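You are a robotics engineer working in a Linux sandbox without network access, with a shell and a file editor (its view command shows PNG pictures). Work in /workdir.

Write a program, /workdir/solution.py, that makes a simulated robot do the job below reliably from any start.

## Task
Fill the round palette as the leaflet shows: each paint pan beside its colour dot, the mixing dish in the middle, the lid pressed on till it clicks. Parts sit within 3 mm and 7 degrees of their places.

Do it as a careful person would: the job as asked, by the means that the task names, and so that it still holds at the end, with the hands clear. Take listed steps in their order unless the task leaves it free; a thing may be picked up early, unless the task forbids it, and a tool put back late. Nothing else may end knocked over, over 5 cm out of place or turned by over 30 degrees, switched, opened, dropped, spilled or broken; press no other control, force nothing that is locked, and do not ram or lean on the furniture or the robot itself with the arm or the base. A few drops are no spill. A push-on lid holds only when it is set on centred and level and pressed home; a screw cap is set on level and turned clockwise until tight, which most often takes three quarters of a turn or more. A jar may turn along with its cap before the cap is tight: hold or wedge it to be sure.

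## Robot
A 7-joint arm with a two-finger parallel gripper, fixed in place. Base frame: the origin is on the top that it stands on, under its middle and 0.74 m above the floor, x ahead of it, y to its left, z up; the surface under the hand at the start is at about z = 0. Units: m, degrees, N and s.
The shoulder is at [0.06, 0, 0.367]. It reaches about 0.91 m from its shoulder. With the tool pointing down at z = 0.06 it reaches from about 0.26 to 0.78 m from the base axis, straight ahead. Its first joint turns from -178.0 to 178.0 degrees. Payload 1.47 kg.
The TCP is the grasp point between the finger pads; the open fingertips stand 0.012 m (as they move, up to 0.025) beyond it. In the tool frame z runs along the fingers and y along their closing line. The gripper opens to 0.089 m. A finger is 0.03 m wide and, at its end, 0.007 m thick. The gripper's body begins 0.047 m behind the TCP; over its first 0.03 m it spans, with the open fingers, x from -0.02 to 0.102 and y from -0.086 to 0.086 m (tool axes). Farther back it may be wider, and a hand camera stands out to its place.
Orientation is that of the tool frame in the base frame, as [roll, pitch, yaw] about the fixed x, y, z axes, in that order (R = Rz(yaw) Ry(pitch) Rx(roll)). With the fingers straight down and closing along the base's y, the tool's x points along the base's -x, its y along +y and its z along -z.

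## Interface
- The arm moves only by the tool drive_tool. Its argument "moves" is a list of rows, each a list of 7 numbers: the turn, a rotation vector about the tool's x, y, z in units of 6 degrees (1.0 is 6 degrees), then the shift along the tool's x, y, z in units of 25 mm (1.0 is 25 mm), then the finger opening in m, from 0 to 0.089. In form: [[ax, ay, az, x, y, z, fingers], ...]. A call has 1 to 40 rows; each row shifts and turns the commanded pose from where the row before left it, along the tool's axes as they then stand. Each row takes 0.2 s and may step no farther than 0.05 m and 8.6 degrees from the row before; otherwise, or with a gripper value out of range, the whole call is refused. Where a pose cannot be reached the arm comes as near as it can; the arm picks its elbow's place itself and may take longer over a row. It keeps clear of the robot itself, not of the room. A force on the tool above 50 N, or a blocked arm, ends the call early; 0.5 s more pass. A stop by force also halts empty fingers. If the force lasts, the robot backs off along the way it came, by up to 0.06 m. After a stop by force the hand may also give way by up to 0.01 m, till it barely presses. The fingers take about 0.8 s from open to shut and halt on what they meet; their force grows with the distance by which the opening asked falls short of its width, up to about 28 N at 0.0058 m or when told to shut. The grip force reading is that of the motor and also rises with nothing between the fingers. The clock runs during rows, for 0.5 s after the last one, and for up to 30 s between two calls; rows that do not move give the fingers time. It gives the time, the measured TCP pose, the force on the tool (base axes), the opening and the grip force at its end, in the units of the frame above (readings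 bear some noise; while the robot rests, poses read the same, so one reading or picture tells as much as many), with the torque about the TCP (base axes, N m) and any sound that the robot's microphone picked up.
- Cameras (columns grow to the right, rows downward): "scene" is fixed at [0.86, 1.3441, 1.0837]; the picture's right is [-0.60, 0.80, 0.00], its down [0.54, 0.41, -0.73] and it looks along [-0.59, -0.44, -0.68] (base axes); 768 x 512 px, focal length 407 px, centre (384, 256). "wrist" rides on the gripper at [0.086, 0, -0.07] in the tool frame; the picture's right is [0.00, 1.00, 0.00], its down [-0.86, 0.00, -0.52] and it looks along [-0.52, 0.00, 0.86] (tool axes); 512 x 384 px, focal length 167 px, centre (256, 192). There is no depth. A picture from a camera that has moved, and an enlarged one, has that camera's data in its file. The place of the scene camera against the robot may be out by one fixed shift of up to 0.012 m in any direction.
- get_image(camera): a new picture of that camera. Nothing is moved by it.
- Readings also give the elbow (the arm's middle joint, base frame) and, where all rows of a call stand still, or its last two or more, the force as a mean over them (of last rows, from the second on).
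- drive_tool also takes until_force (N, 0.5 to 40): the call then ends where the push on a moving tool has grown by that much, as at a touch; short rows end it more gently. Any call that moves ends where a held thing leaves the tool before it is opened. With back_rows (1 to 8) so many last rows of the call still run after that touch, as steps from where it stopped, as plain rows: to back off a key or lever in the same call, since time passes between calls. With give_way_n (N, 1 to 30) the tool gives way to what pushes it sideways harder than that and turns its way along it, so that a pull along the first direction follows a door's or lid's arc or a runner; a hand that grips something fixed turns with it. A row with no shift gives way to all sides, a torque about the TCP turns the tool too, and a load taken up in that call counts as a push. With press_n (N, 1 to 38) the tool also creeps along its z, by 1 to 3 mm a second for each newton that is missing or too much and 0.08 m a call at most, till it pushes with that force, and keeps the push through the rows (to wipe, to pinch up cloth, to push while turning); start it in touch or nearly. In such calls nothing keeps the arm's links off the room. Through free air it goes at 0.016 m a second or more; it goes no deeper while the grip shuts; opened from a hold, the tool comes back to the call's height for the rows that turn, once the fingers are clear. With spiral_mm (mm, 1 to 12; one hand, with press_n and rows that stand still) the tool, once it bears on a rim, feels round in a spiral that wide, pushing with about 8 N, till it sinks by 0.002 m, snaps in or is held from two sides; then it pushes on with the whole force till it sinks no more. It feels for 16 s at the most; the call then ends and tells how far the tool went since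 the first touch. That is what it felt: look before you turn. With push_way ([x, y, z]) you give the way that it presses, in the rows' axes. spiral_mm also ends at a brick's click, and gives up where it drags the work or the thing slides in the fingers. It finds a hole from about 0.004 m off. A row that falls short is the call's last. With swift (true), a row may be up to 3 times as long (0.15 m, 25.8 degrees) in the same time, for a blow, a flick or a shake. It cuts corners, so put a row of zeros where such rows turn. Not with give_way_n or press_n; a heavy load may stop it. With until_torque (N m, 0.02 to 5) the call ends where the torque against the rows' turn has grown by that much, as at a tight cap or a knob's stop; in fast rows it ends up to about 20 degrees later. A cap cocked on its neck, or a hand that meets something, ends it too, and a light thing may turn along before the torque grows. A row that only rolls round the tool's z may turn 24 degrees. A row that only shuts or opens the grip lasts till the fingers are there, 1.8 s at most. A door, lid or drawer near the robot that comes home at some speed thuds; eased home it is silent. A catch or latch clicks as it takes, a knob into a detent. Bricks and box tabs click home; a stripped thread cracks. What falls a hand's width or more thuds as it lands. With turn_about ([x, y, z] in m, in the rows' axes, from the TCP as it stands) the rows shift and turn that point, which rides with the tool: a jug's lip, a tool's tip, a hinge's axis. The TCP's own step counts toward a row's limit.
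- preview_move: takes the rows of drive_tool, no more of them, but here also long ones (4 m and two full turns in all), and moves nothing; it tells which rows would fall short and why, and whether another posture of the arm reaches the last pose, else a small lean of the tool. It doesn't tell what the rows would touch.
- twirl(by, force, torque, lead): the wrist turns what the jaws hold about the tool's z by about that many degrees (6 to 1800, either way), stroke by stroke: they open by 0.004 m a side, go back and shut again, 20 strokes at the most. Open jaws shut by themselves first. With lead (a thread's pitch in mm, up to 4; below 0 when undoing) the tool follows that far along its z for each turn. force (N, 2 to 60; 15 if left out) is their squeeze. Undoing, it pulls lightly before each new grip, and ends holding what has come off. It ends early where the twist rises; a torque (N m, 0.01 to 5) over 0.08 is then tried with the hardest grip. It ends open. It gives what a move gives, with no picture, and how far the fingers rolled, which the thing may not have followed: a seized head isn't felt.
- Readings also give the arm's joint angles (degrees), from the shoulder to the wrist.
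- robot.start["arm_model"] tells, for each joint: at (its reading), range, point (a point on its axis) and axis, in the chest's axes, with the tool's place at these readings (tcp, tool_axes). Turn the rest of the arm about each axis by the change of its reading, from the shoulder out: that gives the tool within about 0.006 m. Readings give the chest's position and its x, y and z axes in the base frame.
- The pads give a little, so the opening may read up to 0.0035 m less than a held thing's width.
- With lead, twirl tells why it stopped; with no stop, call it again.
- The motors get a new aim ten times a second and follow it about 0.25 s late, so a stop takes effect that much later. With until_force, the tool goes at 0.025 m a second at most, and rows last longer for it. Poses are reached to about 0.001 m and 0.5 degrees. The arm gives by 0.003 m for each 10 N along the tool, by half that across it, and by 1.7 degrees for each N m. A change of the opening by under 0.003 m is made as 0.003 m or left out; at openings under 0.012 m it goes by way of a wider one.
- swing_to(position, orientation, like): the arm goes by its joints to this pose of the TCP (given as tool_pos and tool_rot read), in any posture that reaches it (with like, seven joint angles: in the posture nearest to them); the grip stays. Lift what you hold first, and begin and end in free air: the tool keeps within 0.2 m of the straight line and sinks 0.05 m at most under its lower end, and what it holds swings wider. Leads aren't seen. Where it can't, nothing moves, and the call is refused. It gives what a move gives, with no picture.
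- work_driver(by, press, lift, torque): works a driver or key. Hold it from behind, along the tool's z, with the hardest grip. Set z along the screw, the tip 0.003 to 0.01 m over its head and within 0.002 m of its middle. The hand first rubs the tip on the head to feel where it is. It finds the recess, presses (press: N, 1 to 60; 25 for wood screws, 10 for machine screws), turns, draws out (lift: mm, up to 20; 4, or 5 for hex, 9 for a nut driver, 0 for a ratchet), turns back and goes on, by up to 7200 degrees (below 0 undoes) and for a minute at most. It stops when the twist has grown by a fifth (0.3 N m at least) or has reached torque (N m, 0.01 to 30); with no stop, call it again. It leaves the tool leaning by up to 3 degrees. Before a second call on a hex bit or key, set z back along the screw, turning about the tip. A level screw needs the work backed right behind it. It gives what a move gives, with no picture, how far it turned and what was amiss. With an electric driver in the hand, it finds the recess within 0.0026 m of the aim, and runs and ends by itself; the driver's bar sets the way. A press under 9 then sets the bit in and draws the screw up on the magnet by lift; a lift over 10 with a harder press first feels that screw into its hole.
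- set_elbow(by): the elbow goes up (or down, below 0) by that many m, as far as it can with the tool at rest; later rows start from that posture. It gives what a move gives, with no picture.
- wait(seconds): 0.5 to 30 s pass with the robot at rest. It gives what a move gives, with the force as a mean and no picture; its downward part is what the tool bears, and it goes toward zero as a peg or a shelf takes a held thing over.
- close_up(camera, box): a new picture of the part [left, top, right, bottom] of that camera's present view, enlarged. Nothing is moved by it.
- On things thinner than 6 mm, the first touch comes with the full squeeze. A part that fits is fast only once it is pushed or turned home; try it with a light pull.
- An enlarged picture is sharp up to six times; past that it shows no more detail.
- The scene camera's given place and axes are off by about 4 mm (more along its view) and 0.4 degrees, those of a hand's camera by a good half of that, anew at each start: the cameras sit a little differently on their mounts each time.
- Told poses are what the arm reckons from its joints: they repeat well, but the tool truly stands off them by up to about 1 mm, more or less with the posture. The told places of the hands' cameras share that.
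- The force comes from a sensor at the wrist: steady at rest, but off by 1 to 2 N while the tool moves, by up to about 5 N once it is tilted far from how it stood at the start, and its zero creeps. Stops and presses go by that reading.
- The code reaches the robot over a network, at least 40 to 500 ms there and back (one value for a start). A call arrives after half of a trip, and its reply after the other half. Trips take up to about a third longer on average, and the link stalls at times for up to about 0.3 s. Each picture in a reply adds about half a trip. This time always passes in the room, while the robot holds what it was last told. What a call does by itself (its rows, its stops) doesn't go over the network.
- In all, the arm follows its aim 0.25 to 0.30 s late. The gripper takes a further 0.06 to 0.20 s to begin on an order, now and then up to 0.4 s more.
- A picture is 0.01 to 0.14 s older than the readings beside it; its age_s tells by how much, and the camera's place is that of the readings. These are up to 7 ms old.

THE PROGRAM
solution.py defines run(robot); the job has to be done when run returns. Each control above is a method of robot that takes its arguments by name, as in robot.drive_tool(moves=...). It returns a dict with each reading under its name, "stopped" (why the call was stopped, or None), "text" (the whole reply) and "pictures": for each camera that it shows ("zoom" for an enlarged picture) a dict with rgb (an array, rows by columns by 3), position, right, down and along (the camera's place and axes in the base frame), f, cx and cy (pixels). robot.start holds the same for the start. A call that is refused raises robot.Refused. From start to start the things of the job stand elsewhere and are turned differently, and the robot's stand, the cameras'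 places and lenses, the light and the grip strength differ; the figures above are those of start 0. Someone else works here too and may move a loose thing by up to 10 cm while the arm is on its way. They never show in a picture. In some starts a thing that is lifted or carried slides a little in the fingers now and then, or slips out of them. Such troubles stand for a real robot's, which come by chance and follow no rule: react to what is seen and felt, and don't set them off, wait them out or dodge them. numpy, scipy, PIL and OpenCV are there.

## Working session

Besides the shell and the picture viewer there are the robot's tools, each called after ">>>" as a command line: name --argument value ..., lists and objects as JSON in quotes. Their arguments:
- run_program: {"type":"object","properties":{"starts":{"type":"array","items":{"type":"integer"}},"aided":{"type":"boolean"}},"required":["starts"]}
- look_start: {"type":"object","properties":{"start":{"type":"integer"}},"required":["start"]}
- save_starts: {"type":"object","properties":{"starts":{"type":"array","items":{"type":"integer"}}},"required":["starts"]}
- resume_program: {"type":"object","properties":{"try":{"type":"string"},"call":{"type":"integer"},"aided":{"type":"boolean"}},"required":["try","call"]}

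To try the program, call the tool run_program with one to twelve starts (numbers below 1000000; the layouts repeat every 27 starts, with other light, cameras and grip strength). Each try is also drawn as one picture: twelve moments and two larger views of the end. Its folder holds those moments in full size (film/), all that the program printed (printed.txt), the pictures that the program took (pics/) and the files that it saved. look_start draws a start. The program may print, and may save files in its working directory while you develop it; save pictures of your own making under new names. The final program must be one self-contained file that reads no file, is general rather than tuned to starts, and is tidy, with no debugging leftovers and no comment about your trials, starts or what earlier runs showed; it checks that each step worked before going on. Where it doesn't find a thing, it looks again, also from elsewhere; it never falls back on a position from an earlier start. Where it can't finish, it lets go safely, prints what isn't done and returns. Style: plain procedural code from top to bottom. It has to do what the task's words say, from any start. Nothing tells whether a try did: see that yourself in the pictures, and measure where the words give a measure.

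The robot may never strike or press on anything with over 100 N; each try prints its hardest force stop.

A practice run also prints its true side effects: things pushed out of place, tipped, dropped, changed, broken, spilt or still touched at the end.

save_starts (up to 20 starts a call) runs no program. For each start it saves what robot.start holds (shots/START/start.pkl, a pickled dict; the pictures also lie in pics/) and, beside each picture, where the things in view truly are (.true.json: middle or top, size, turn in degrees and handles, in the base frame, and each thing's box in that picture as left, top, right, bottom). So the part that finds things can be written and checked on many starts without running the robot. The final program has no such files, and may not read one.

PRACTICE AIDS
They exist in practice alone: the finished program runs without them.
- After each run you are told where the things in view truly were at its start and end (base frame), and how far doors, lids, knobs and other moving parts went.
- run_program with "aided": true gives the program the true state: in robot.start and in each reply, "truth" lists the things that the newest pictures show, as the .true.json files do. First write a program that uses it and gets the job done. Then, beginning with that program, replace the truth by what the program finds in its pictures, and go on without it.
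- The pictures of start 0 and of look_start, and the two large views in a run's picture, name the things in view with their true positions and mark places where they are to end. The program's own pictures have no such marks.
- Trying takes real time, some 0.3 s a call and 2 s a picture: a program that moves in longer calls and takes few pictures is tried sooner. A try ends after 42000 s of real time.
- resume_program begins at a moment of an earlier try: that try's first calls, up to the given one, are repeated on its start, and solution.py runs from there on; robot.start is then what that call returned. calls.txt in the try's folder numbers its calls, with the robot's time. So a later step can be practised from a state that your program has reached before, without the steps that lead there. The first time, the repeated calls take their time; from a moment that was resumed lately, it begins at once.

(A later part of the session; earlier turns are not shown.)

```bash
cd /workdir && for s in 28 34; do echo == $s; grep -E "DROP|find_fallen|TROUBLE|plan_fetch.*(tilt (9|1[0-9][0-9]|8|7|6)[0-9]+>|NONE)|search False|!!" runs/019_start$s/notes.txt | grep -v "TROUBLE x" | cut -c1-130 | head -48; done
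```

```text
== 28
  78  141.1 DROP orange [0.172, -0.21, 0.018] tilt 0 z [0.009, 0.026] from palette 181
 113  213.6 take TROUBLE the fingers do not close on it
 133  245.9 DROP red [0.521, -0.363, 0.022] tilt 90 z [0.0, 0.045] from palette 202
 151  282.2 find_fallen red 0 calls 8 err [-0.6  0.   0. ] tilt 90.2/90 yaw 0.3
 158  294.1 plan_fetch red at [ 0.516 -0.356  0.022] pitch -7 tilt 90>25 cost 1.1 fits False along False skew False
 170  328.4 lower TROUBLE it has slipped out of the fingers
 170  328.4 deliver TROUBLE it has slipped out of the fingers
 234  452.1 DROP purple [0.347, -0.121, 0.014] tilt 18 z [-0.002, 0.03] from palette 178
 308  593.9 !! set_fingers<carry None thud
 310  596.5 DROP teal [0.534, -0.138, 0.027] tilt 90 z [0.009, 0.045] from palette 259
 329  634.2 find_fallen teal 0 calls 9 err [-0.7 -1.  -1.3] tilt 89.9/90 yaw -0.7
 334  642.0 plan_fetch teal at [ 0.545 -0.126  0.021] pitch -7 tilt 82>25 cost 0.0 fits False along False skew False
 338  658.0 come_to TROUBLE it is not where it was
 362  699.3 find_fallen teal 0 calls 8 err [ 1.1 -1.8  0.9] tilt 90.5/90 yaw 1.3
 367  706.8 plan_fetch teal at [ 0.545 -0.126  0.02 ] pitch -30 tilt 81>25 cost 0.1 fits False along False skew False
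 391  760.2 find_fallen teal 0 calls 6 err [ 0.9 -1.9  1.1] tilt 90.5/90 yaw 1.0
 398  771.1 plan_fetch teal at [ 0.538 -0.132  0.024] pitch -22 tilt 93>25 cost 0.0 fits False along False skew False
 559 1091.6 DROP grey [0.105, -0.198, 0.022] tilt 90 z [0.0, 0.045] from palette 246
 583 1141.0 find_fallen grey 0 calls 12 err [0.2 0.5 1.4] tilt 89.7/90 yaw 1.3
 592 1159.9 plan_fetch grey at [ 0.103 -0.189  0.023] pitch 14 tilt 90>38 cost 2.5 fits False along False skew False
 673 1325.3 DROP dish [0.631, -0.359, 0.02] tilt 0 z [0.009, 0.031] from palette 307
 692 1358.9 DROP dish [0.479, -0.33, 0.02] tilt 0 z [0.009, 0.031] from palette 152
 738 1443.6 DROP lid [0.306, -0.302, 0.054] tilt 8 z [0.014, 0.095] from palette 25
 760 1492.3 DROP lid [0.33, -0.298, 0.045] tilt 0 z [0.021, 0.069] from palette 0
 772 1513.6 !! press<close_lid stopped in row 27: the force on the tool changed by as much as was asked; the commanded pose now li
== 34
  69  110.6 DROP yellow [0.502, 0.205, 0.018] tilt 0 z [0.009, 0.026] from palette 193
 202  328.8 DROP blue [0.513, 0.084, 0.032] tilt 17 z [0.017, 0.048] from palette 94
 247  400.5 DROP teal [0.376, 0.119, 0.022] tilt 154 z [0.005, 0.04] from palette 118
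 277  455.7 find_fallen teal 0 calls 20 
 506  845.0 search False calls 229
 522  872.0 !! carry<carry stopped in row 8: the held thing left the tool; the commanded pose is now the measured one None
 522  874.1 deliver TROUBLE it has slipped out of the fingers
 564  943.1 DROP gold [0.54, 0.136, 0.022] tilt 90 z [0.0, 0.045] from palette 150
 580  975.1 find_fallen gold 0 calls 6 err [-0.9 -0.8  1.5] tilt 87.9/90 yaw 7.6
 585  981.8 plan_fetch gold at [0.537 0.146 0.017] pitch -0 tilt 94>38 cost 2.3 fits False along False skew False
 589  996.6 come_to TROUBLE it is not where it was
 604 1022.5 find_fallen gold 0 calls 7 err [-0.8 -0.7  0.9] tilt 88.4/90 yaw 6.4
 611 1034.7 plan_fetch gold at [0.54  0.142 0.035] pitch -14 tilt 88>25 cost 1.7 fits False along False skew False
 650 1111.2 find_fallen gold 0 calls 19 
 864 1470.0 search False calls 214
 913 1561.7 DROP grey [0.451, 0.163, 0.018] tilt 0 z [0.009, 0.026] from palette 141
 994 1708.3 find_fallen teal 0 calls 20 err [161.3  15.2  -0.3] tilt 89.1/154 yaw -103.1
1001 1720.1 plan_fetch teal at [0.539 0.142 0.035] pitch -7 tilt 88>25 cost 1.1 fits False along False skew False
1005 1731.1 come_to TROUBLE it is not where it was
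1020 1758.4 find_fallen teal 0 calls 7 err [163.1  16.1   1.6] tilt 90.1/154 yaw -111.7
1025 1765.1 plan_fetch teal at [0.536 0.143 0.024] pitch -22 tilt 90>25 cost 1.7 fits False along False skew False
1032 1782.9 come_to TROUBLE it is not where it was
1049 1815.5 find_fallen teal 0 calls 6 err [163.4  17.1   0.5] tilt 87.0/154 yaw -101.1
1056 1827.6 plan_fetch teal at [0.54  0.142 0.035] pitch -35 tilt 88>25 cost 2.4 fits False along False skew False
1061 1840.8 come_to TROUBLE it is not where it was
1076 1872.6 find_fallen teal 0 calls 6 err [163.2  16.6   1. ] tilt 88.5/154 yaw -102.9
1083 1884.8 plan_fetch teal at [0.54  0.142 0.036] pitch 7 tilt 88>38 cost 2.5 fits False along False skew False
1087 1896.6 come_to TROUBLE it is not where it was
1103 1925.8 find_fallen teal 0 calls 7 err [163.6  15.9   1.4] tilt 90.3/154 yaw -112.7
1110 1937.7 plan_fetch teal at [0.54  0.142 0.036] pitch -14 tilt 88>25 cost 4.6 fits False along False skew False
1115 1950.3 come_to TROUBLE it is not where it was
1131 1980.9 find_fallen teal 0 calls 6 err [163.2  17.1   0.8] tilt 87.0/154 yaw -100.9
1138 1992.8 plan_fetch teal at [0.536 0.143 0.024] pitch 14 tilt 90>38 cost 3.6 fits False along False skew False
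1191 2099.0 find_fallen teal 0 calls 19 
```

```bash
cd /workdir && ls && wc -l src/*.py && cat mk.sh
```

```text
__pycache__
an.py
base.py
bias.npy
cnt0.txt
cnt1.txt
dev.py
devwrap.py
e1.py
ed.py
ex.py
kin0.py
lib.py
lst.py
lst2.py
m1.png
m2.png
m_hand.py
m_pal.py
m_pan.py
mk.sh
mont.py
o0.txt
o1.txt
over.pkl
p1.txt
p2.txt
pics
probe_drop.py
probe_toss.py
runs
shots
show.py
side.pkl
solution.py
src
src_015
src_017
src_018
st.py
start0
t0.py
t_b2.py
t_bias.py
t_bloom.py
t_col.py
t_dbg.py
t_dim.py
t_dish.py
t_foot.py
t_foot2.py
t_ghost.py
t_grip.py
t_hand.py
t_hand2.py
t_hand3.py
t_hand4.py
t_kin.py
t_mc.py
t_mv.py
t_none.py
t_ov2.py
t_ov3.py
t_over.py
t_pal.py
t_parts.py
t_plan.py
t_sup.py
t_sw.py
t_turn.py
t_turn2.py
t_why.py
tri.py
x11.pkl
  193 src/a_head.py
  273 src/b_room.py
  114 src/c_pics.py
  178 src/d_pal.py
  230 src/e_parts.py
  159 src/f_know.py
  262 src/f_plan.py
   66 src/g_setup.py
  147 src/h_move.py
  208 src/i_task.py
 1830 total
#!/bin/bash
# mk.sh final | dev | <probe file>
cd /workdir
if [ "$1" = final ]; then cat src/*.py > solution.py
elif [ "$1" = dev ]; then cat src/*.py devwrap.py > solution.py
else cat src/*.py $1 devwrap.py > solution.py; fi
python3 -m py_compile solution.py && wc -l solution.py
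```

```bash
cd /workdir && cat src/a_head.py src/b_room.py
```

```text
"""Fill the round palette: twelve paint pans, the mixing dish, then the lid.

Poses are 4x4 matrices in the base frame; lengths are in metres. A part's own frame
has its origin in the middle of its top and z up; a pan's y points to its wide end.
"""
from types import SimpleNamespace

import cv2
import numpy as np
from scipy.ndimage import gaussian_filter1d
from scipy.optimize import least_squares, linear_sum_assignment
from scipy.spatial.transform import Rotation

MM = 0.001
DEG = np.pi / 180
UP = np.array([0.0, 0.0, 1.0])

# The paints in the leaflet's order, which is clockwise round the palette (RGB against white).
PAINTS = {
    "yellow": (0.98, 0.90, 0.10), "orange": (0.96, 0.43, 0.10), "red": (0.85, 0.12, 0.11),
    "pink": (0.98, 0.40, 0.73), "purple": (0.40, 0.16, 0.65), "blue": (0.11, 0.24, 0.76),
    "teal": (0.10, 0.65, 0.69), "green": (0.20, 0.62, 0.15), "gold": (0.72, 0.56, 0.14),
    "brown": (0.40, 0.18, 0.12), "grey": (0.57, 0.59, 0.64), "black": (0.10, 0.10, 0.11),
}

# The kit. The palette's frame lies in the plane of its dots, with x through the yellow dot.
DOT_RING, DOT_RADIUS, DOT_HEIGHT = 96 * MM, 7.3 * MM, 21 * MM
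PALETTE_RADIUS, RING_RADIUS, PALETTE_FOOT, WALL_TOP = 106 * MM, 85 * MM, -12 * MM, 5 * MM
POCKET_RING = 59 * MM
BOARD_TOP = DOT_HEIGHT + PALETTE_FOOT
PAN_LENGTH, PAN_WIDTH, PAN_TAPER, PAN_RIM = 36.2 * MM, 27.5 * MM, 15 * DEG, 1.3 * MM
DISH_RADIUS = 27.4 * MM
KNOB_RADIUS, KNOB_HEIGHT, LID_RADIUS = 11.9 * MM, 18 * MM, 88.5 * MM
HEIGHT = {"pan": 17 * MM, "dish": 22 * MM, "lid": 48 * MM}
SEATED_TOP = {"pan": 16 * MM, "dish": 21 * MM, "lid": 47 * MM}
LEAFLET_WIDTH = 0.42

# The robot.
SHOULDER = np.array([0.06, 0.0, 0.367])
UPPER_ARM = np.array([0.0525, 0.0, 0.293])
FOREARM = np.array([-0.0775, 0.0, 0.3425])
WRIST_TO_TCP = np.array([-0.076, 0.0, 0.2468])
JOINT_RANGE = np.array([[-175, -116, -175, -3, -175, -95, -175], [175, 118, 175, 181, 175, 178, 175]]) * DEG
MAST = np.array([-0.10, 0.17])
WIDE_OPEN = 0.088

arm = SimpleNamespace()
world = SimpleNamespace()


class Trouble(Exception):
    """A step did not work; the caller looks again and tries anew."""


# ---------------------------------------------------------------- geometry

def shift(x=0.0, y=0.0, z=0.0):
    x, y, z = np.broadcast_arrays(x, y, z)
    pose = np.tile(np.eye(4), x.shape + (1, 1))
    pose[..., :3, 3] = np.stack([x, y, z], -1)
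    return pose


def turn(axis, angle):
    pose = np.tile(np.eye(4), np.shape(angle) + (1, 1))
    i, j = [(1, 2), (2, 0), (0, 1)]["xyz".index(axis)]
    pose[..., i, i] = pose[..., j, j] = np.cos(angle)
    pose[..., j, i] = np.sin(angle)
    pose[..., i, j] = -np.sin(angle)
    return pose


def nudge(six):
    """The pose made of a shift and a rotation vector."""
    pose = shift(*six[:3])
    pose[:3, :3] = Rotation.from_rotvec(six[3:]).as_matrix()
    return pose


def swivel(a, b):
    """The smallest turn that takes the direction a to the direction b."""
    return nudge(np.r_[0, 0, 0, unit(np.cross(a, b) + [0, 1e-12, 0]) * np.arccos(np.clip(a @ b, -1, 1))])


def difference(a, b):
    """The shift and rotation vector that lead from pose a to pose b, in the axes of a."""
    step = np.linalg.inv(a) @ b
    return np.r_[step[:3, 3], Rotation.from_matrix(step[:3, :3]).as_rotvec()]


def downward(yaw, pitch=0.0):
    """Fingers down with the camera's side towards yaw; a positive pitch raises that side."""
    return turn("z", yaw) @ turn("x", np.pi) @ turn("y", pitch)


def place(pose):
    return pose[..., :3, 3]


def heading(pose):
    return np.arctan2(pose[..., 1, 0], pose[..., 0, 0])


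def tilt(pose):
    return np.arccos(np.clip(pose[..., 2, 2], -1, 1))


def overturned(pose):
    return tilt(pose) > 50 * DEG


def level(pose):
    return shift(*place(pose)) @ turn("z", heading(pose))


def carry_over(pose, points):
    """Points given in a frame, expressed in the frame that the pose is given in."""
    return points @ np.swapaxes(pose[..., :3, :3], -1, -2) + pose[..., None, :3, 3]


def length(v):
    return np.linalg.norm(v, axis=-1)


def unit(v):
    return v / length(v)[..., None]


def wrap(angle):
    return (angle + np.pi) % (2 * np.pi) - np.pi


def combinations(*lists):
    return [grid.ravel() for grid in np.meshgrid(*lists, indexing="ij")]


def cheapest(options):
    return sorted(options, key=lambda option: option[0])


def ring(count):
    angle = np.arange(count) * 2 * np.pi / count
    return np.stack([np.cos(angle), np.sin(angle), np.zeros(count)], 1)


# ---------------------------------------------------------------- kinematics

def forward(q):
    """The tool's pose, the elbow and the wrist for joint angles."""
    upper = shift(*SHOULDER) @ turn("z", q[..., 0]) @ turn("y", q[..., 1]) @ turn("z", q[..., 2])
    elbow = upper @ shift(*UPPER_ARM) @ turn("y", q[..., 3])
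    wrist = elbow @ shift(*FOREARM) @ turn("z", q[..., 4]) @ turn("y", q[..., 5])
    return wrist @ shift(*WRIST_TO_TCP) @ turn("z", q[..., 6] + np.pi), place(elbow), place(wrist)


def postures_with_roll(poses, roll):
    """Joint angles and their awkwardness for tool poses, with the last joint given."""
    wrist = poses @ turn("z", -roll - np.pi) @ shift(*-WRIST_TO_TCP)
    span = place(wrist) - SHOULDER
    a, b = length(UPPER_ARM), length(FOREARM)
    bend = (length(span) ** 2 - a * a - b * b) / (2 * a * b)
    straight = np.arctan2(UPPER_ARM[0], UPPER_ARM[2]) - np.arctan2(FOREARM[0], FOREARM[2])
    q4 = straight + np.arccos(np.clip(bend, -1, 1))
    from_elbow = turn("y", -q4)[..., :3, :3] @ UPPER_ARM + FOREARM
    from_wrist = np.einsum("...ij,...i->...j", wrist[..., :3, :3], span)
    sine = -from_wrist[..., 1] / from_elbow[..., 0]
    q5 = np.arcsin(np.clip(sine, -1, 1))
    q6 = wrap(np.arctan2(np.cos(q5) * from_elbow[..., 0], from_elbow[..., 2])
              - np.arctan2(from_wrist[..., 0], from_wrist[..., 2]))
    upper = wrist @ turn("y", -q6) @ turn("z", -q5) @ turn("y", -q4)
    side = np.where(upper[..., 2, 0] > 0, -1, 1)
    q1 = np.arctan2(side * upper[..., 1, 2], side * upper[..., 0, 2])
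    q3 = np.arctan2(side * upper[..., 2, 1], -side * upper[..., 2, 0])
    q = np.stack([q1, side * tilt(upper), q3, q4, q5, q6, roll + 0 * q1], -1)
    cramped = np.maximum(25 * DEG - np.minimum(q - JOINT_RANGE[0], JOINT_RANGE[1] - q), 0)
    stretched = np.maximum(55 * DEG - q4, 0)
    from_mast = length((SHOULDER + upper[..., :3, :3] @ UPPER_ARM)[..., :2] - MAST)
    cost = (8 * upper[..., 2, 1] ** 2 + 0.3 * q3 ** 2 + 0.3 * q5 ** 2
            + 12 * (cramped ** 2).sum(-1) + 12 * stretched ** 2)
    valid = ((q4 > 38 * DEG) & (bend > -1) & (np.abs(sine) < 1) & (from_mast > 0.17)
             & (cramped < 21 * DEG).all(-1) & (np.abs(q[..., 1]) < 100 * DEG))
    return q, np.where(valid, cost, np.inf)


def inverse(poses):
    """The easiest elbow-up joint angles for each pose, and how awkward they are (inf: none)."""
    each = np.arange(len(poses))
    roll = np.zeros(len(poses))
    for offsets in (np.linspace(-168, 168, 43), np.linspace(-6, 6, 9), np.linspace(-1, 1, 7)):
        q, cost = postures_with_roll(poses[:, None], roll[:, None] + offsets * DEG)
        best = cost.argmin(1)
        roll = q[each, best, 6]
    return q[each, best], cost[each, best]


# ---------------------------------------------------------------- room for the hand

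FINGER_HALF, FINGER_THICK = 15.5 * MM, 7 * MM
TALLEST = 0.28
STAND_OFF = 0.09


def fingertip(opening):
    """How far the fingertips stand beyond the TCP."""
    return np.interp(opening, [0, 0.02, 0.036, 0.046, 0.056, 0.07, 0.089],
                     [0.0243, 0.0254, 0.0246, 0.0234, 0.0221, 0.019, 0.0122])


def balls(xs, ys, zs, radius):
    x, y, z = combinations(xs, ys, zs)
    return np.stack([x, y, z, radius + 0 * x], 1) * MM


def hand_shape(opening, fine=False):
    """The hand as balls (x, y, z, radius) in the tool's frame."""
    half, tip = opening / 2 / MM, fingertip(opening) / MM
    sides = np.array([-1.0, 1.0])
    across = np.linspace(-FINGER_HALF, FINGER_HALF, 11 if fine else 3) / MM
    along = tip - (np.arange(0, 21, 2.5) if fine else np.array([0, 20]))
    return np.vstack([
        balls(across, np.outer(sides, [half, half + FINGER_THICK / MM]).ravel(), along, 0),
        balls([-9, 9], sides * (half + 7), [tip - 17, tip - 30, -20], 7),
        balls([0], np.outer(sides, [half + 10, 45 + half / 2]).ravel(), [-36, -55, -75], 16),
        balls([-10, 16], [-39, -13, 13, 39], [-60, -85], 15),
        balls([-18, 18], [-34, 0, 34], [-110, -138], 21),
        balls([-44], [-8, 8], [-94, -110], 15),
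        balls([92], [0], [-83], 24),
        balls([65], [0], [-106], 16),
        balls([0], [0], [-170, -210, -250, -280], 48),
    ])


def part_shape(kind):
    """The sides of a part as balls in its own frame."""
    if kind == "pan":
        outline = pan_outline(0.0, 3)[0]
    else:
        outline = ring(16) * (DISH_RADIUS if kind == "dish" else LID_RADIUS)
    points = np.vstack([outline - UP * HEIGHT[kind] * share for share in (1, 0.6, 0.4 if kind == "lid" else 0)])
    return np.c_[points, np.zeros(len(points))]


def lowest(pose, shape):
    return (carry_over(pose, shape[:, :3])[..., 2] - shape[:, 3]).min(-1)


def pan_corners(inset=0.0):
    half = PAN_LENGTH / 2 - inset
    middle = PAN_WIDTH / 2 - inset / np.cos(PAN_TAPER)
    narrow, wide = middle - half * np.tan(PAN_TAPER), middle + half * np.tan(PAN_TAPER)
    return np.array([[-narrow, -half, 0], [narrow, -half, 0], [wide, half, 0], [-wide, half, 0]])


def face_outline(corners, per_side, corner=0.0):
    """Points on the edges of a face, and the outward directions there."""
    ways = unit(np.roll(corners, -1, 0) - corners)
    points = np.linspace(corners + corner * ways, np.roll(corners, -1, 0) - corner * ways, per_side, axis=1)
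    return points.reshape(-1, 3), np.repeat(np.cross(ways, normal_of(corners)), per_side, axis=0)


def pan_outline(inset, per_side, corner=0.0):
    return face_outline(pan_corners(inset), per_side, corner)


def normal_of(corners):
    return unit(np.cross(corners[..., 1, :] - corners[..., 0, :], corners[..., 2, :] - corners[..., 1, :]))


# A pan's faces by their corners: the top, the underside, the narrow end, a side, the wide end, the other side.
PAN_FACES = np.vstack([pan_corners(), pan_corners() - UP * HEIGHT["pan"]])[
    [[0, 1, 2, 3], [7, 6, 5, 4], [4, 5, 1, 0], [5, 6, 2, 1], [6, 7, 3, 2], [7, 4, 0, 3]]]


def face_towards(pose, way):
    return PAN_FACES[(normal_of(PAN_FACES) @ (way @ pose[:3, :3])).argmax()]


def settled(pose):
    """A pan's pose once it has tipped, over its lowest corner, onto the face that looks down most."""
    corners = carry_over(pose, face_towards(pose, -UP))
    pivot = shift(*corners[corners[:, 2].argmin()])
    return pivot @ swivel(normal_of(corners), -UP) @ np.linalg.inv(pivot) @ pose


def unrest(pose):
    return length(difference(pose, settled(pose))[3:])


# Half a roll about its long axis swaps a pan's top and underside, and leaves its outline where it is.
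HALF_ROLL = turn("y", np.pi) @ shift(z=HEIGHT["pan"])


def solid_gap(*excess):
    """Distance to a solid, from how far a point exceeds its bounds in directions square to each other."""
    excess = np.stack(excess)
    return np.sqrt((np.maximum(excess, 0) ** 2).sum(0)) + np.minimum(excess.max(0), 0)


def part_gap(part, points):
    x, y, z = carry_over(np.linalg.inv(part.pose), points).T
    height = np.abs(z + HEIGHT[part.kind] / 2) - HEIGHT[part.kind] / 2
    if part.kind == "pan":
        side = (np.abs(x) - PAN_WIDTH / 2) * np.cos(PAN_TAPER) - y * np.sin(PAN_TAPER)
        return solid_gap(np.maximum(side, np.abs(y) - PAN_LENGTH / 2), height)
    if part.kind == "dish":
        return solid_gap(np.hypot(x, y) - DISH_RADIUS, height)
    return np.minimum(solid_gap(np.hypot(x, y) - KNOB_RADIUS, height),
                      solid_gap(np.hypot(x, y) - LID_RADIUS, z + KNOB_HEIGHT))


def stand_gap(points):
    """Distance to the robot's own stand: plate, foot, column and mast."""
    x, y, z = np.moveaxis(points, -1, 0)
    return np.min([solid_gap(np.abs(x) - 0.138, np.abs(y - 0.045) - 0.175, np.abs(z - 0.088) - 0.018),
                   solid_gap(np.hypot(x, y) - 0.11, z - 0.07),
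                   solid_gap(np.hypot(x - SHOULDER[0], y) - 0.07, z - 0.45),
                   np.hypot(x - MAST[0], y - MAST[1]) - 0.05], 0)


def leaflet_gap(points):
    """Distance to the leaflet and to the wall behind it. Until it is measured, it may stand anywhere."""
    leaflet = world.leaflet
    if leaflet is None:
        return points[..., 2] - TALLEST
    x, y, z = np.moveaxis(carry_over(np.linalg.inv(leaflet.pose), points), -1, 0)
    face = z * np.cos(leaflet.slope) - y * np.sin(leaflet.slope)
    return np.minimum(solid_gap(np.abs(x) - leaflet.half_width, np.maximum(face, z - TALLEST)),
                      np.maximum(leaflet.depth - y, z - TALLEST - 0.1))


def room_gap(points, skip=()):
    """Distance from points to the nearest thing, but for the things named in skip."""
    flat = points.reshape(-1, 3)
    gap = np.minimum(stand_gap(flat) - 4 * MM, leaflet_gap(flat) - 6 * MM)
    low = np.flatnonzero(flat[:, 2] < 0.13)
    if world.palette is not None and "palette" not in skip:
        x, y, z = (flat[low] - place(world.palette)).T
        gap[low] = np.minimum(gap[low], solid_gap(np.hypot(x, y) - PALETTE_RADIUS, z - WALL_TOP))
    for part in world.parts.values():
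        if part.name not in skip and part.pose is not None:
            near = low[length(flat[low] - place(part.pose)) < (0.18 if part.kind == "lid" else 0.09)]
            gap[near] = np.minimum(gap[near], part_gap(part, flat[near]))
    return gap.reshape(points.shape[:-1])


def clearance(poses, shape, skip=(), floor=0.0):
    """The least room round a shape at each pose. Only fingertips and parts may go lower than the board's top."""
    points = carry_over(poses, shape[:, :3])
    above = points[..., 2] - np.maximum(floor, BOARD_TOP * (shape[:, 3] > 0))
    return (np.minimum(room_gap(points, skip), above) - shape[:, 3]).min(-1)


def arm_clearance(q):
    """The least room round the hand and forearm, given that a loose thing may stand anywhere."""
    tool, elbow, wrist = forward(q)
    forearm = np.stack([wrist, (2 * wrist + elbow) / 3], -2)
    return np.minimum(clearance(tool, hand_shape(arm.opening), floor=BOARD_TOP + HEIGHT["lid"]),
                      (room_gap(forearm) - 0.05).min(-1))


# ---------------------------------------------------------------- motion

def note(reply):
    arm.reply = reply
    arm.pose = shift(*reply["tool_pos"])
    arm.pose[:3, :3] = Rotation.from_euler("xyz", reply["tool_rot"], degrees=True).as_matrix()
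    arm.q = np.array(reply["joint angles"]) * DEG
    arm.sounds += str(reply.get("heard", ""))


def between(a, b, count):
    """Evenly spaced poses from just after a to b."""
    share = np.arange(1, count + 1)[:, None] / count
    poses = shift(*(place(a) + share * (place(b) - place(a))).T)
    poses[:, :3, :3] = a[:3, :3] @ Rotation.from_rotvec(share * difference(a, b)[3:]).as_matrix()
    return poses


def rows_through(poses, step, sweep=8 * DEG):
    rows, here = [], arm.aim
    for goal in poses:
        move = difference(here, goal)
        count = int(np.ceil(max(length(move[:3]) / step, length(move[3:]) / sweep, 1e-6)))
        for pose in between(here, goal, count):
            move = difference(here, pose)
            rows.append([*(move[3:] / (6 * DEG)).tolist(), *(move[:3] / 0.025).tolist(), float(arm.opening)])
            here = pose
    return rows


def in_reach(*poses):
    return "would fall short" not in arm.robot.preview_move(moves=rows_through(poses, 1.0, np.pi))


def drive(*poses, step=0.03, **options):
    """Move the tool through poses in straight lines. Tells whether it came to the end unhindered."""
    rows = rows_through(poses, step)
    for first in range(0, len(rows), 40):
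        note(arm.robot.drive_tool(moves=rows[first:first + 40], **options))
        if arm.reply["stopped"]:
            break
    arrived = not arm.reply["stopped"] and length(place(arm.pose) - place(poses[-1])) < 4 * MM
    arm.aim = poses[-1] if arrived else arm.pose
    return arrived


def set_fingers(opening):
    arm.opening = opening
    drive(arm.aim)
    return arm.reply["opening"]


def withdraw(below=0.11):
    """If the empty hand is lower than that, draw it back into free air by the clearest way."""
    if place(arm.pose)[2] > below:
        return
    back, outward = -arm.pose[:3, 2], unit(place(arm.pose) * [1, 1, 0])
    ways = np.array([between(arm.aim, shift(*unit(way) * STAND_OFF) @ arm.aim, 12)
                     for way in (UP, back, UP + back, UP + outward, UP - outward)])
    room = np.minimum(clearance(ways, hand_shape(arm.opening, fine=True)), 3 * MM).sum(1)
    way = ways[np.argmax(room - np.arange(len(ways)) * MM - np.isinf(inverse(ways[:, -1])[1]))]
    drive(*way[[0, 1, 2, 4, 7, 11]])


def clear_legs(goal):
    """Stretches of joint motion that lead to the goal, over the top where the direct way is not clear; or None."""
    def aloft(q, shoulder, elbow):
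        bearing = np.arctan2(*(place(forward(q)[0]) - SHOULDER)[1::-1])
        return np.array([bearing, shoulder * DEG, 0, elbow * DEG, 0, (180 - shoulder - elbow) * DEG, q[6]])

    routes = [[]]
    for height in ((5, 125), (0, 108)):
        routes += [[aloft((arm.q + goal) / 2, *height)], [aloft(arm.q, *height), aloft(goal, *height)]]
    needed = min(0.02, *arm_clearance(np.array([arm.q, goal]))) - 3 * MM
    for route in routes:
        legs = list(zip([arm.q] + route, route + [goal]))
        if all(arm_clearance(np.linspace(a, b, 40)).min() >= needed for a, b in legs):
            return legs
    return None


def swing(pose):
    """Take the empty hand to a pose by its joints."""
    goal, cost = inverse(pose[None])
    if not np.isfinite(cost[0]):
        raise Trouble("the pose is out of reach")
    legs = clear_legs(goal[0])
    for _ in range(2):
        if legs is None:
            withdraw(below=TALLEST)
            note(arm.robot.set_elbow(by=0.3))
            legs = clear_legs(goal[0])
    if legs is None:
        raise Trouble("there is no clear way for the hand")
    for a, b in legs:
        count = int(np.abs(b - a)[:6].max() / (50 * DEG)) + 1
        for q in np.linspace(a, b, count + 1)[1:]:
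            aim = forward(q)[0]
            try:
                note(arm.robot.swing_to(position=place(aim).tolist(), like=(q / DEG).tolist(),
                                        orientation=Rotation.from_matrix(aim[:3, :3]).as_euler("xyz", True).tolist()))
            except arm.robot.Refused as refusal:
                raise Trouble(f"the arm refuses the swing: {refusal}")
            arm.aim = arm.pose if arm.reply["stopped"] else aim
            if arm.reply["stopped"]:
                raise Trouble(f"the swing was stopped: {arm.reply['stopped']}")
```

```bash
cd /workdir && cat src/c_pics.py src/e_parts.py
```

```text
# ---------------------------------------------------------------- pictures

def read_picture(raw):
    axes = np.array([raw["right"], raw["down"], raw["along"]]).T
    told = shift(*raw["position"])
    told[:3, :3] = Rotation.from_matrix(axes).as_matrix()
    return SimpleNamespace(rgb=raw["rgb"], told=told, f=raw["f"], tool=arm.pose, opening=arm.reply["opening"],
                           centre=np.array([raw["cx"], raw["cy"]]) - 0.5, size=np.array(raw["rgb"].shape[1::-1]))


def camera(picture):
    return picture.told @ arm.camera_error


def project(picture, points, eye=None):
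    eye = camera(picture) if eye is None else eye
    local = (points - place(eye)) @ eye[:3, :3]
    return picture.centre + picture.f * local[..., :2] / np.maximum(local[..., 2:], 1e-3)


def rays(picture, pixels):
    flat = (pixels - picture.centre) / picture.f
    return unit(np.concatenate([flat, np.ones(flat.shape[:-1] + (1,))], -1)) @ camera(picture)[:3, :3].T


def on_plane(picture, pixels, pose):
    """Where the rays through pixels meet the x-y plane of a pose."""
    eye, ray = place(camera(picture)), rays(picture, pixels)
    return eye + ray * (((place(pose) - eye) @ pose[:3, 2]) / (ray @ pose[:3, 2]))[..., None]


def colours_at(picture, points):
    """The picture's colours at a two-dimensional array of points."""
    pixels = project(picture, points).astype(np.float32)
    return cv2.remap(picture.rgb.astype(np.float32), pixels, None, cv2.INTER_LINEAR, borderMode=cv2.BORDER_REPLICATE)


def ground_grid(middle, half, step, height):
    offsets = np.arange(-half, half + step / 2, step)
    return np.stack(np.broadcast_arrays(middle[0] + offsets[None], middle[1] + offsets[:, None], height), -1)


def in_frame(picture, points):
    """Whether points lie in the picture and are not hidden by the hand."""
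    pixels = project(picture, points)
    shown = ((pixels >= 2) & (pixels < picture.size - 3)).all(-1)
    half, tip = picture.opening / 2, fingertip(picture.opening)
    boxes = [([-0.022, 0.028], [-0.051, 0.051], [-0.048, -0.06])]
    for side in (-1, 1):
        boxes += [([-FINGER_HALF, FINGER_HALF], [side * half, side * (half + 0.009)], [-0.02, tip]),
                  ([-0.012, 0.012], [side * half, side * (half + 0.05)], [-0.06, -0.02]),
                  ([-0.01, 0.01], [side * half, side * (half + 0.015)], [-0.02, tip - 0.01])]
    eye = place(np.linalg.inv(picture.tool) @ camera(picture))
    lines = (points - place(camera(picture))) @ picture.tool[:3, :3] + 1e-12
    for box in boxes:
        a, b = ((corner - eye) / lines for corner in np.transpose(box))
        enters, leaves = np.minimum(a, b).max(-1), np.maximum(a, b).min(-1)
        shown &= (enters > leaves) | (enters > 0.95)
    return shown


def in_sight(eyes, points):
    """Whether the robot's stand and the leaflet leave the lines from eyes to points free."""
    share = np.linspace(0.03, 0.8, 24)[:, None]
    line = points[..., None, :] + share * (eyes - points)[..., None, :]
    gap = stand_gap(line) if world.leaflet is None else np.minimum(stand_gap(line), leaflet_gap(line))
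    return gap.min(-1) > 0


def snap(points=None):
    """A picture from the hand's camera, enlarged to the points if there are any."""
    if points is None:
        return read_picture(arm.robot.get_image(camera="wrist")["pictures"]["wrist"])
    size = arm.lens.size
    pixels = np.clip(project(arm.lens, points.reshape(-1, 3), arm.pose @ arm.mount), 0, size)
    low, high = pixels.min(0), pixels.max(0)
    half = size / 2 * np.clip(((high - low) / size).max(), 1 / 6, 1)
    middle = np.clip((low + high) / 2, half, size - half)
    box = np.clip(np.r_[middle - half, middle + half], 0, np.r_[size, size])
    return read_picture(arm.robot.close_up(camera="wrist", box=box.tolist())["pictures"]["zoom"])


def snap_around(point, radius):
    return snap(point + ring(12) * radius)


def look_at(target, distance, radius, unlike=(), slant=0.0, side=UP):
    """Bring the camera to see that side of a target, at about that slant and otherwise than the unlike pictures do."""
    pitches = np.arange(-30 if slant > 40 * DEG else 0, 61, 15) * DEG
    yaw, pitch, lean, far = combinations(np.arange(0, 360, 20) * DEG, pitches, np.array([0, 15, 30]) * DEG,
                                         [distance, distance * 1.3, distance * 1.7])
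    poses = downward(yaw, pitch)
    back = (poses @ turn("y", -lean))[:, :3, 2] * -1
    eyes = target + back * far[:, None]
    poses[:, :3, 3] = eyes - poses[:, :3, :3] @ place(arm.mount)
    q, cost = inverse(poses)
    cost = (cost + 6 * (np.arccos(back[:, 2]) - slant) ** 2 + 3 * (far / distance - 1) + 0.3 * length(q - arm.q)
            + 4 * np.maximum(lean + np.arctan(0.7 * radius / far) - 42 * DEG, 0) + 30 * np.maximum(0.5 - back @ side, 0))
    for picture in unlike:
        apart = np.arccos(np.clip(back @ unit(place(picture.told) - target), -1, 1))
        cost += 10 * np.maximum(25 * DEG - apart, 0)
        cost += 1.5 * np.maximum(70 * DEG - np.abs(wrap(yaw - heading(picture.tool))), 0)
    cost += 8 * (~in_sight(eyes[:, None], target + ring(6) * 0.025)).mean(1)
    cost[arm_clearance(q) < 0.012] = np.inf
    for best in np.argsort(cost)[:8]:
        if np.isfinite(cost[best]):
            try:
                swing(poses[best])
            except Trouble:
                continue
            return snap_around(target, radius)
    raise Trouble("the camera cannot get a view")


# ---------------------------------------------------------------- pans, dish and lid in pictures

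SUPPORT = {"pan": 0.8, "dish": 0.7, "lid": 0.55}  # the share of a part's outline that has to show


def middle_of(kind, pose):
    return place(pose @ shift(z=-HEIGHT[kind] / 2))


def upper_side(pose):
    """The normal of the face by which a part is seen, in its frame: its top, or what is uppermost of an overturned pan."""
    return normal_of(face_towards(pose, UP)) if overturned(pose) else UP


def squareness(pose, eye):
    return unit(eye - place(pose)) @ pose[:3, :3] @ upper_side(pose)


def outline_seen(kind, pose, eye, bloom=0.0, knob_only=False):
    """The edges of a part that show from the eye, in its frame, and the ways in which they brighten."""
    if kind == "pan" and overturned(pose):
        points, outward = face_outline(face_towards(pose, UP), 12, 2 * MM)
        return points + outward * bloom, -outward
    if kind == "pan":
        return pan_outline(PAN_RIM + bloom, 12, 2 * MM)
    if kind == "dish":
        return ring(48) * DISH_RADIUS, -ring(48)
    counts = [32, 0 if knob_only else 48]
    outward = np.vstack([ring(32), ring(48)])[:sum(counts)]
    radius, top, foot = np.repeat([[KNOB_RADIUS, 0, KNOB_HEIGHT - MM], [LID_RADIUS, KNOB_HEIGHT, HEIGHT["lid"] - MM]],
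                                  counts, axis=0).T
    facing = outward @ carry_over(np.linalg.inv(pose), eye[None])[0] > radius
    return outward * radius[:, None] - np.outer(np.where(facing, foot, top), UP), outward


def edge_misfit(pose, view):
    """How far the edges found in a picture lie from the part's own, in its plane."""
    to_part = np.linalg.inv(pose)
    eye, ray = carry_over(to_part, view.eye[None])[0], view.rays @ to_part[:3, :3].T
    hit = eye + ray * ((view.points - eye) @ view.normal / (ray @ view.normal))[:, None]
    if view.kind == "pan":
        return ((hit - view.points) * view.ways).sum(1)
    return length(hit[:, :2]) - length(view.points[:, :2])


def fit_views(views, guess, expected=None, trust=None):
    """The pose that fits edges from one or more pictures, drawn towards the expected pose as far as that is trusted."""
    if expected is None and overturned(guess):
        expected, trust = settled(guess), [30 * MM] * 3 + [10 * DEG] * 3
    elif expected is None:
        expected, trust = level(guess), [1, 1, 20 * MM, 20 * DEG, 20 * DEG, 10]

    def misfit(x):
        pose, spread = guess @ nudge(x[:6]), x[6:]
        edges = np.concatenate([edge_misfit(pose, view) / view.noise - blur for view, blur in zip(views, spread)])
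        return np.r_[np.sign(edges) * np.sqrt(np.log1p(edges ** 2)), difference(expected, pose) / trust, spread / 0.4]

    fit = least_squares(misfit, np.zeros(6 + len(views)), x_scale=[MM] * 3 + [DEG] * 3 + [1] * len(views),
                        ftol=1e-4, max_nfev=25)
    return guess @ nudge(fit.x[:6]), fit.cost


def track(kind, picture, guess, reach=3 * MM, expected=None, trust=None, knob_only=False):
    """Fit a part's edges in one picture from a guess. The view's support is the share of them that agree."""
    eye, pose = place(camera(picture)), guess
    blur = blur_width(picture, place(guess))
    noise = 0.04 * MM + 0.25 * blur
    for span in (reach, max(reach / 2, 1.2 * MM), 1.0 * MM):
        points, ways = outline_seen(kind, pose, eye, arm.bloom * blur, knob_only)
        spots, directions = carry_over(pose, points), ways @ pose[:3, :3].T
        shown = in_frame(picture, np.array([spots, spots + directions * (2 * MM if kind == "lid" else 0)])).all(0)
        if shown.mean() < 0.5:
            return None
        offset, strength = edges_along(picture, spots, directions, span, first=kind == "pan" and not overturned(pose))
        sharp = shown & (strength > 0.03)
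        if sharp.sum() < 12:
            return None
        pixels = project(picture, spots + directions * offset[:, None])[sharp]
        view = SimpleNamespace(kind=kind, picture=picture, eye=eye, rays=rays(picture, pixels), points=points[sharp],
                               ways=ways[sharp], normal=upper_side(pose), noise=max(noise, span / 6))
        pose = fit_views([view], pose, expected, trust)[0]
    view.pose = pose
    agreeing = (np.abs(edge_misfit(pose, view)) < 2 * noise).sum()
    view.support = agreeing / max(shown.sum(), (0.6 if kind == "lid" and expected is not None else 0.8) * len(shown))
    view.support *= 0.7 if knob_only else 1
    view.colour = colour_of(kind, picture, pose)
    return view


def colour_of(kind, picture, pose):
    """A pan's paint, or its upper face, against its white rim; the dish or the lid's knob against what surrounds it."""
    def sample(points):
        return colours_at(picture, carry_over(pose, points)[None])[0]

    if kind == "pan" and overturned(pose):
        face = face_towards(pose, UP)
        points, outward = face_outline(face, 8, 3 * MM)
        return np.percentile(sample((points + face.mean(0)) / 2), 20, axis=0) / (np.median(sample(points - outward * MM), 0) + 1)
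    if kind == "pan":
        inside = np.median(sample(np.vstack([pan_outline(inset * MM, 8)[0] for inset in (4, 6)])), 0)
        rim = np.array([sample(pan_outline(inset * PAN_RIM, 8, 3 * MM)[0]) for inset in (0.3, 0.5, 0.7)]).max(0)
        return inside / (np.percentile(rim, 70, axis=0) + 1)
    radius = DISH_RADIUS if kind == "dish" else KNOB_RADIUS
    inside = np.median(sample(np.vstack([ring(16) * radius * share for share in (0.3, 0.6, 0.85)])), 0)
    return inside / (np.median(sample(ring(24) * (radius + 8 * MM)), 0) + 1)


def rounded_profile(polygon):
    """A polygon's middle, the matrix that undoes its stretch, and its radii all round once that is undone."""
    m = cv2.moments((polygon / MM).astype(np.float32))
    middle = np.array([m["m10"], m["m01"]]) / m["m00"] * MM
    values, vectors = np.linalg.eigh(np.array([[m["mu20"], m["mu11"]], [m["mu11"], m["mu02"]]]) / m["m00"] * MM * MM)
    undo = vectors / (2 * np.sqrt(np.maximum(values, 1e-12))) @ vectors.T
    flat = (polygon - middle) @ undo
    radii = np.interp(np.arange(72) * 5 * DEG, np.arctan2(flat[:, 1], flat[:, 0]), length(flat), period=2 * np.pi)
    return middle, undo, radii


def shape_of(kind, lying=np.eye(4)):
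    """How a part looks from above when it lies like that on the board."""
    pose = shift(z=BOARD_TOP - lowest(lying, part_shape(kind))) @ lying
    points = {"pan": face_outline(face_towards(pose, UP) if overturned(pose) else pan_corners(PAN_RIM), 30, 0.7 * MM)[0],
              "dish": ring(72) * DISH_RADIUS, "lid": ring(72) * KNOB_RADIUS - UP * KNOB_HEIGHT / 2}[kind]
    points = carry_over(pose, points)
    return SimpleNamespace(kind=kind, pose=pose, height=points[:, 2].mean(), profile=rounded_profile(points[:, :2]))


UPRIGHT_SHAPES = [shape_of(kind) for kind in HEIGHT]
FALLEN_SHAPES = [shape_of("pan", swivel(normal, -UP)) for normal in normal_of(PAN_FACES[[0, 2, 3, 4]])]


def blobs(picture):
    """The outlines, in pixels, of the plump patches that are lighter, darker or redder than what is round them."""
    image = cv2.GaussianBlur(picture.rgb.astype(np.float32), (0, 0), 0.8)
    darkest, redness = image.min(2), (image[..., 0] + 10) / (image[..., 1] + 10)
    masks = [darkest > limit for limit in np.geomspace(20, 245, 30)] + [redness > limit for limit in (1.3, 1.45, 1.6)]
    for mask in masks:
        for contour in cv2.findContours(mask.astype(np.uint8), cv2.RETR_LIST, cv2.CHAIN_APPROX_NONE)[0]:
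            if not 30 < len(contour) < 1500 or cv2.contourArea(contour) < 0.6 * cv2.contourArea(cv2.convexHull(contour)):
                continue
            hull = cv2.convexHull(contour)[:, 0].astype(float)
            hull = np.linspace(hull, np.roll(hull, -1, 0), 8, endpoint=False).transpose(1, 0, 2).reshape(-1, 2)
            if cv2.contourArea(contour) >= 80 and rays(picture, hull)[:, 2].max() < -0.3:
                yield hull


def match_outline(shape, picture, pixels):
    """The ways in which a blob could be that shape, seen aslant: how badly it fits, the resting pose, the outline."""
    middle, undo, radii = rounded_profile(on_plane(picture, pixels, shift(z=shape.height))[:, :2])
    misfit = (radii[(np.arange(72)[:, None] + np.arange(72)) % 72] - shape.profile[2]).std(1)
    for step in (misfit.argmin() + np.arange(0, 72, 18 if overturned(shape.pose) else 72)) % 72:
        stretch = np.linalg.inv(undo) @ turn("z", step * 5 * DEG)[:2, :2] @ shape.profile[1]
        left, scales, right = np.linalg.svd(stretch)
        if misfit[step] < 0.045 and 0.82 < scales[0] < (2.1 if shape.kind == "lid" else 1.4) and 0.5 < scales[1] < 1.25:
            spin, eye = left @ right, place(camera(picture))
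            pose = shift(*(middle - spin @ shape.profile[0])) @ turn("z", np.arctan2(spin[1, 0], spin[0, 0])) @ shape.pose
            points, ways = outline_seen(shape.kind, pose, eye)
            flat = (carry_over(shape.pose, points)[:, :2] - shape.profile[0]) @ stretch.T + middle
            yield misfit[step] + 0.1 * abs(np.log(scales[0])), pose, SimpleNamespace(
                kind=shape.kind, eye=eye, rays=unit(np.c_[flat, np.full(len(flat), shape.height)] - eye), points=points,
                ways=ways, normal=upper_side(pose), noise=2 * MM)


def spot_parts(picture, shapes=UPRIGHT_SHAPES):
    """Views of everything in a picture that has one of these shapes."""
    def alike(a, b, gap):
        return length(place(a) - place(b)) < gap and (shapes is UPRIGHT_SHAPES or length(difference(a, b)[3:]) < 20 * DEG)

    views, tried = [], []
    guesses = [guess for pixels in blobs(picture) for shape in shapes for guess in match_outline(shape, picture, pixels)]
    for _, guess, outline in cheapest(guesses):
        kind = outline.kind
        if (sum(other == kind and alike(guess, pose, 12 * MM) for other, pose in tried) >= 2
                or any(view.kind == kind and alike(guess, view.pose, 15 * MM) for view in views)):
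            continue
        tried.append((kind, guess))
        view = track(kind, picture, guess if kind == "lid" else fit_views([outline], guess)[0])
        if kind == "lid" and not believable(view) and on_palette(guess, LID_RADIUS):
            view = track(kind, picture, guess, knob_only=True)
        if (believable(view) and overturned(view.pose) == overturned(guess)
                and not any(other.kind == kind and alike(other.pose, view.pose, 15 * MM) for other in views)):
            views.append(view)
    return views


def believable(view, leniency=1.0):
    if view is None or not -0.016 < middle_of(view.kind, view.pose)[2] - HEIGHT[view.kind] / 2 < 0.06:
        return False
    if (view.support < SUPPORT[view.kind] * leniency or squareness(view.pose, view.eye) < 0.4
            or leaflet_gap(place(view.pose)[None])[0] < 5 * MM):
        return False
    if overturned(view.pose):
        return view.kind == "pan" and view.colour.min() > 0.9
    if view.kind == "pan":
        return paint_misfit(view).min() < 0.7 and not is_plain_shade(view)
    if view.kind == "dish":
        return view.colour.min() > 1.05
    return view.colour[0] > 1.2 * view.colour[1]


def look_alikes(pose):
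    """The resting poses of a fallen pan in which its upper face looks as it does in this one."""
    seen, poses = carry_over(pose, face_towards(pose, UP)), []
    for corners in (np.roll(face, k, 0) for face in PAN_FACES[1:] for k in range(4)):
        rotation, misfit = Rotation.align_vectors(seen - seen.mean(0), corners - corners.mean(0))
        if misfit < 2 * MM:
            poses.append(nudge(np.r_[seen.mean(0), rotation.as_rotvec()]) @ shift(*-corners.mean(0)))
    return [each for each in poses if unrest(each) < min(map(unrest, poses)) + DEG]


def paint_shade(part, pose, pictures):
    """How light a fallen pan's paint would be against its upper face; between paint and white if no picture shows it."""
    paint, upper = (carry_over(pose, (face_outline(face, 4)[0] + face.mean(0)) / 2)
                    for face in (PAN_FACES[0], face_towards(pose, UP)))
    shades = [np.divide(*np.median(colours_at(picture, np.array([paint, upper])).min(2) + 1, axis=1)) for picture in pictures
              if unit(place(picture.told) - place(pose)) @ pose[:3, 2] > 0.25 and in_frame(picture, paint).all()]
    return np.median(shades) if shades else 0.4 * np.sqrt(min(PAINTS[part.name]))


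def paint_misfit(view):
    return colour_distance(view.colour, world.dot_colours)


def is_plain_shade(view):
    """An empty pocket or a shadow can look like a grey pan, but lacks the grey paint's bluish cast."""
    grey = world.dot_colours[list(PAINTS).index("grey")]
    neutral = np.ptp(view.colour) < 0.25 * view.colour.max()
    return neutral and view.colour[1] > 0.25 and view.colour[2] / view.colour[0] < 0.93 * grey[2] / grey[0]
```

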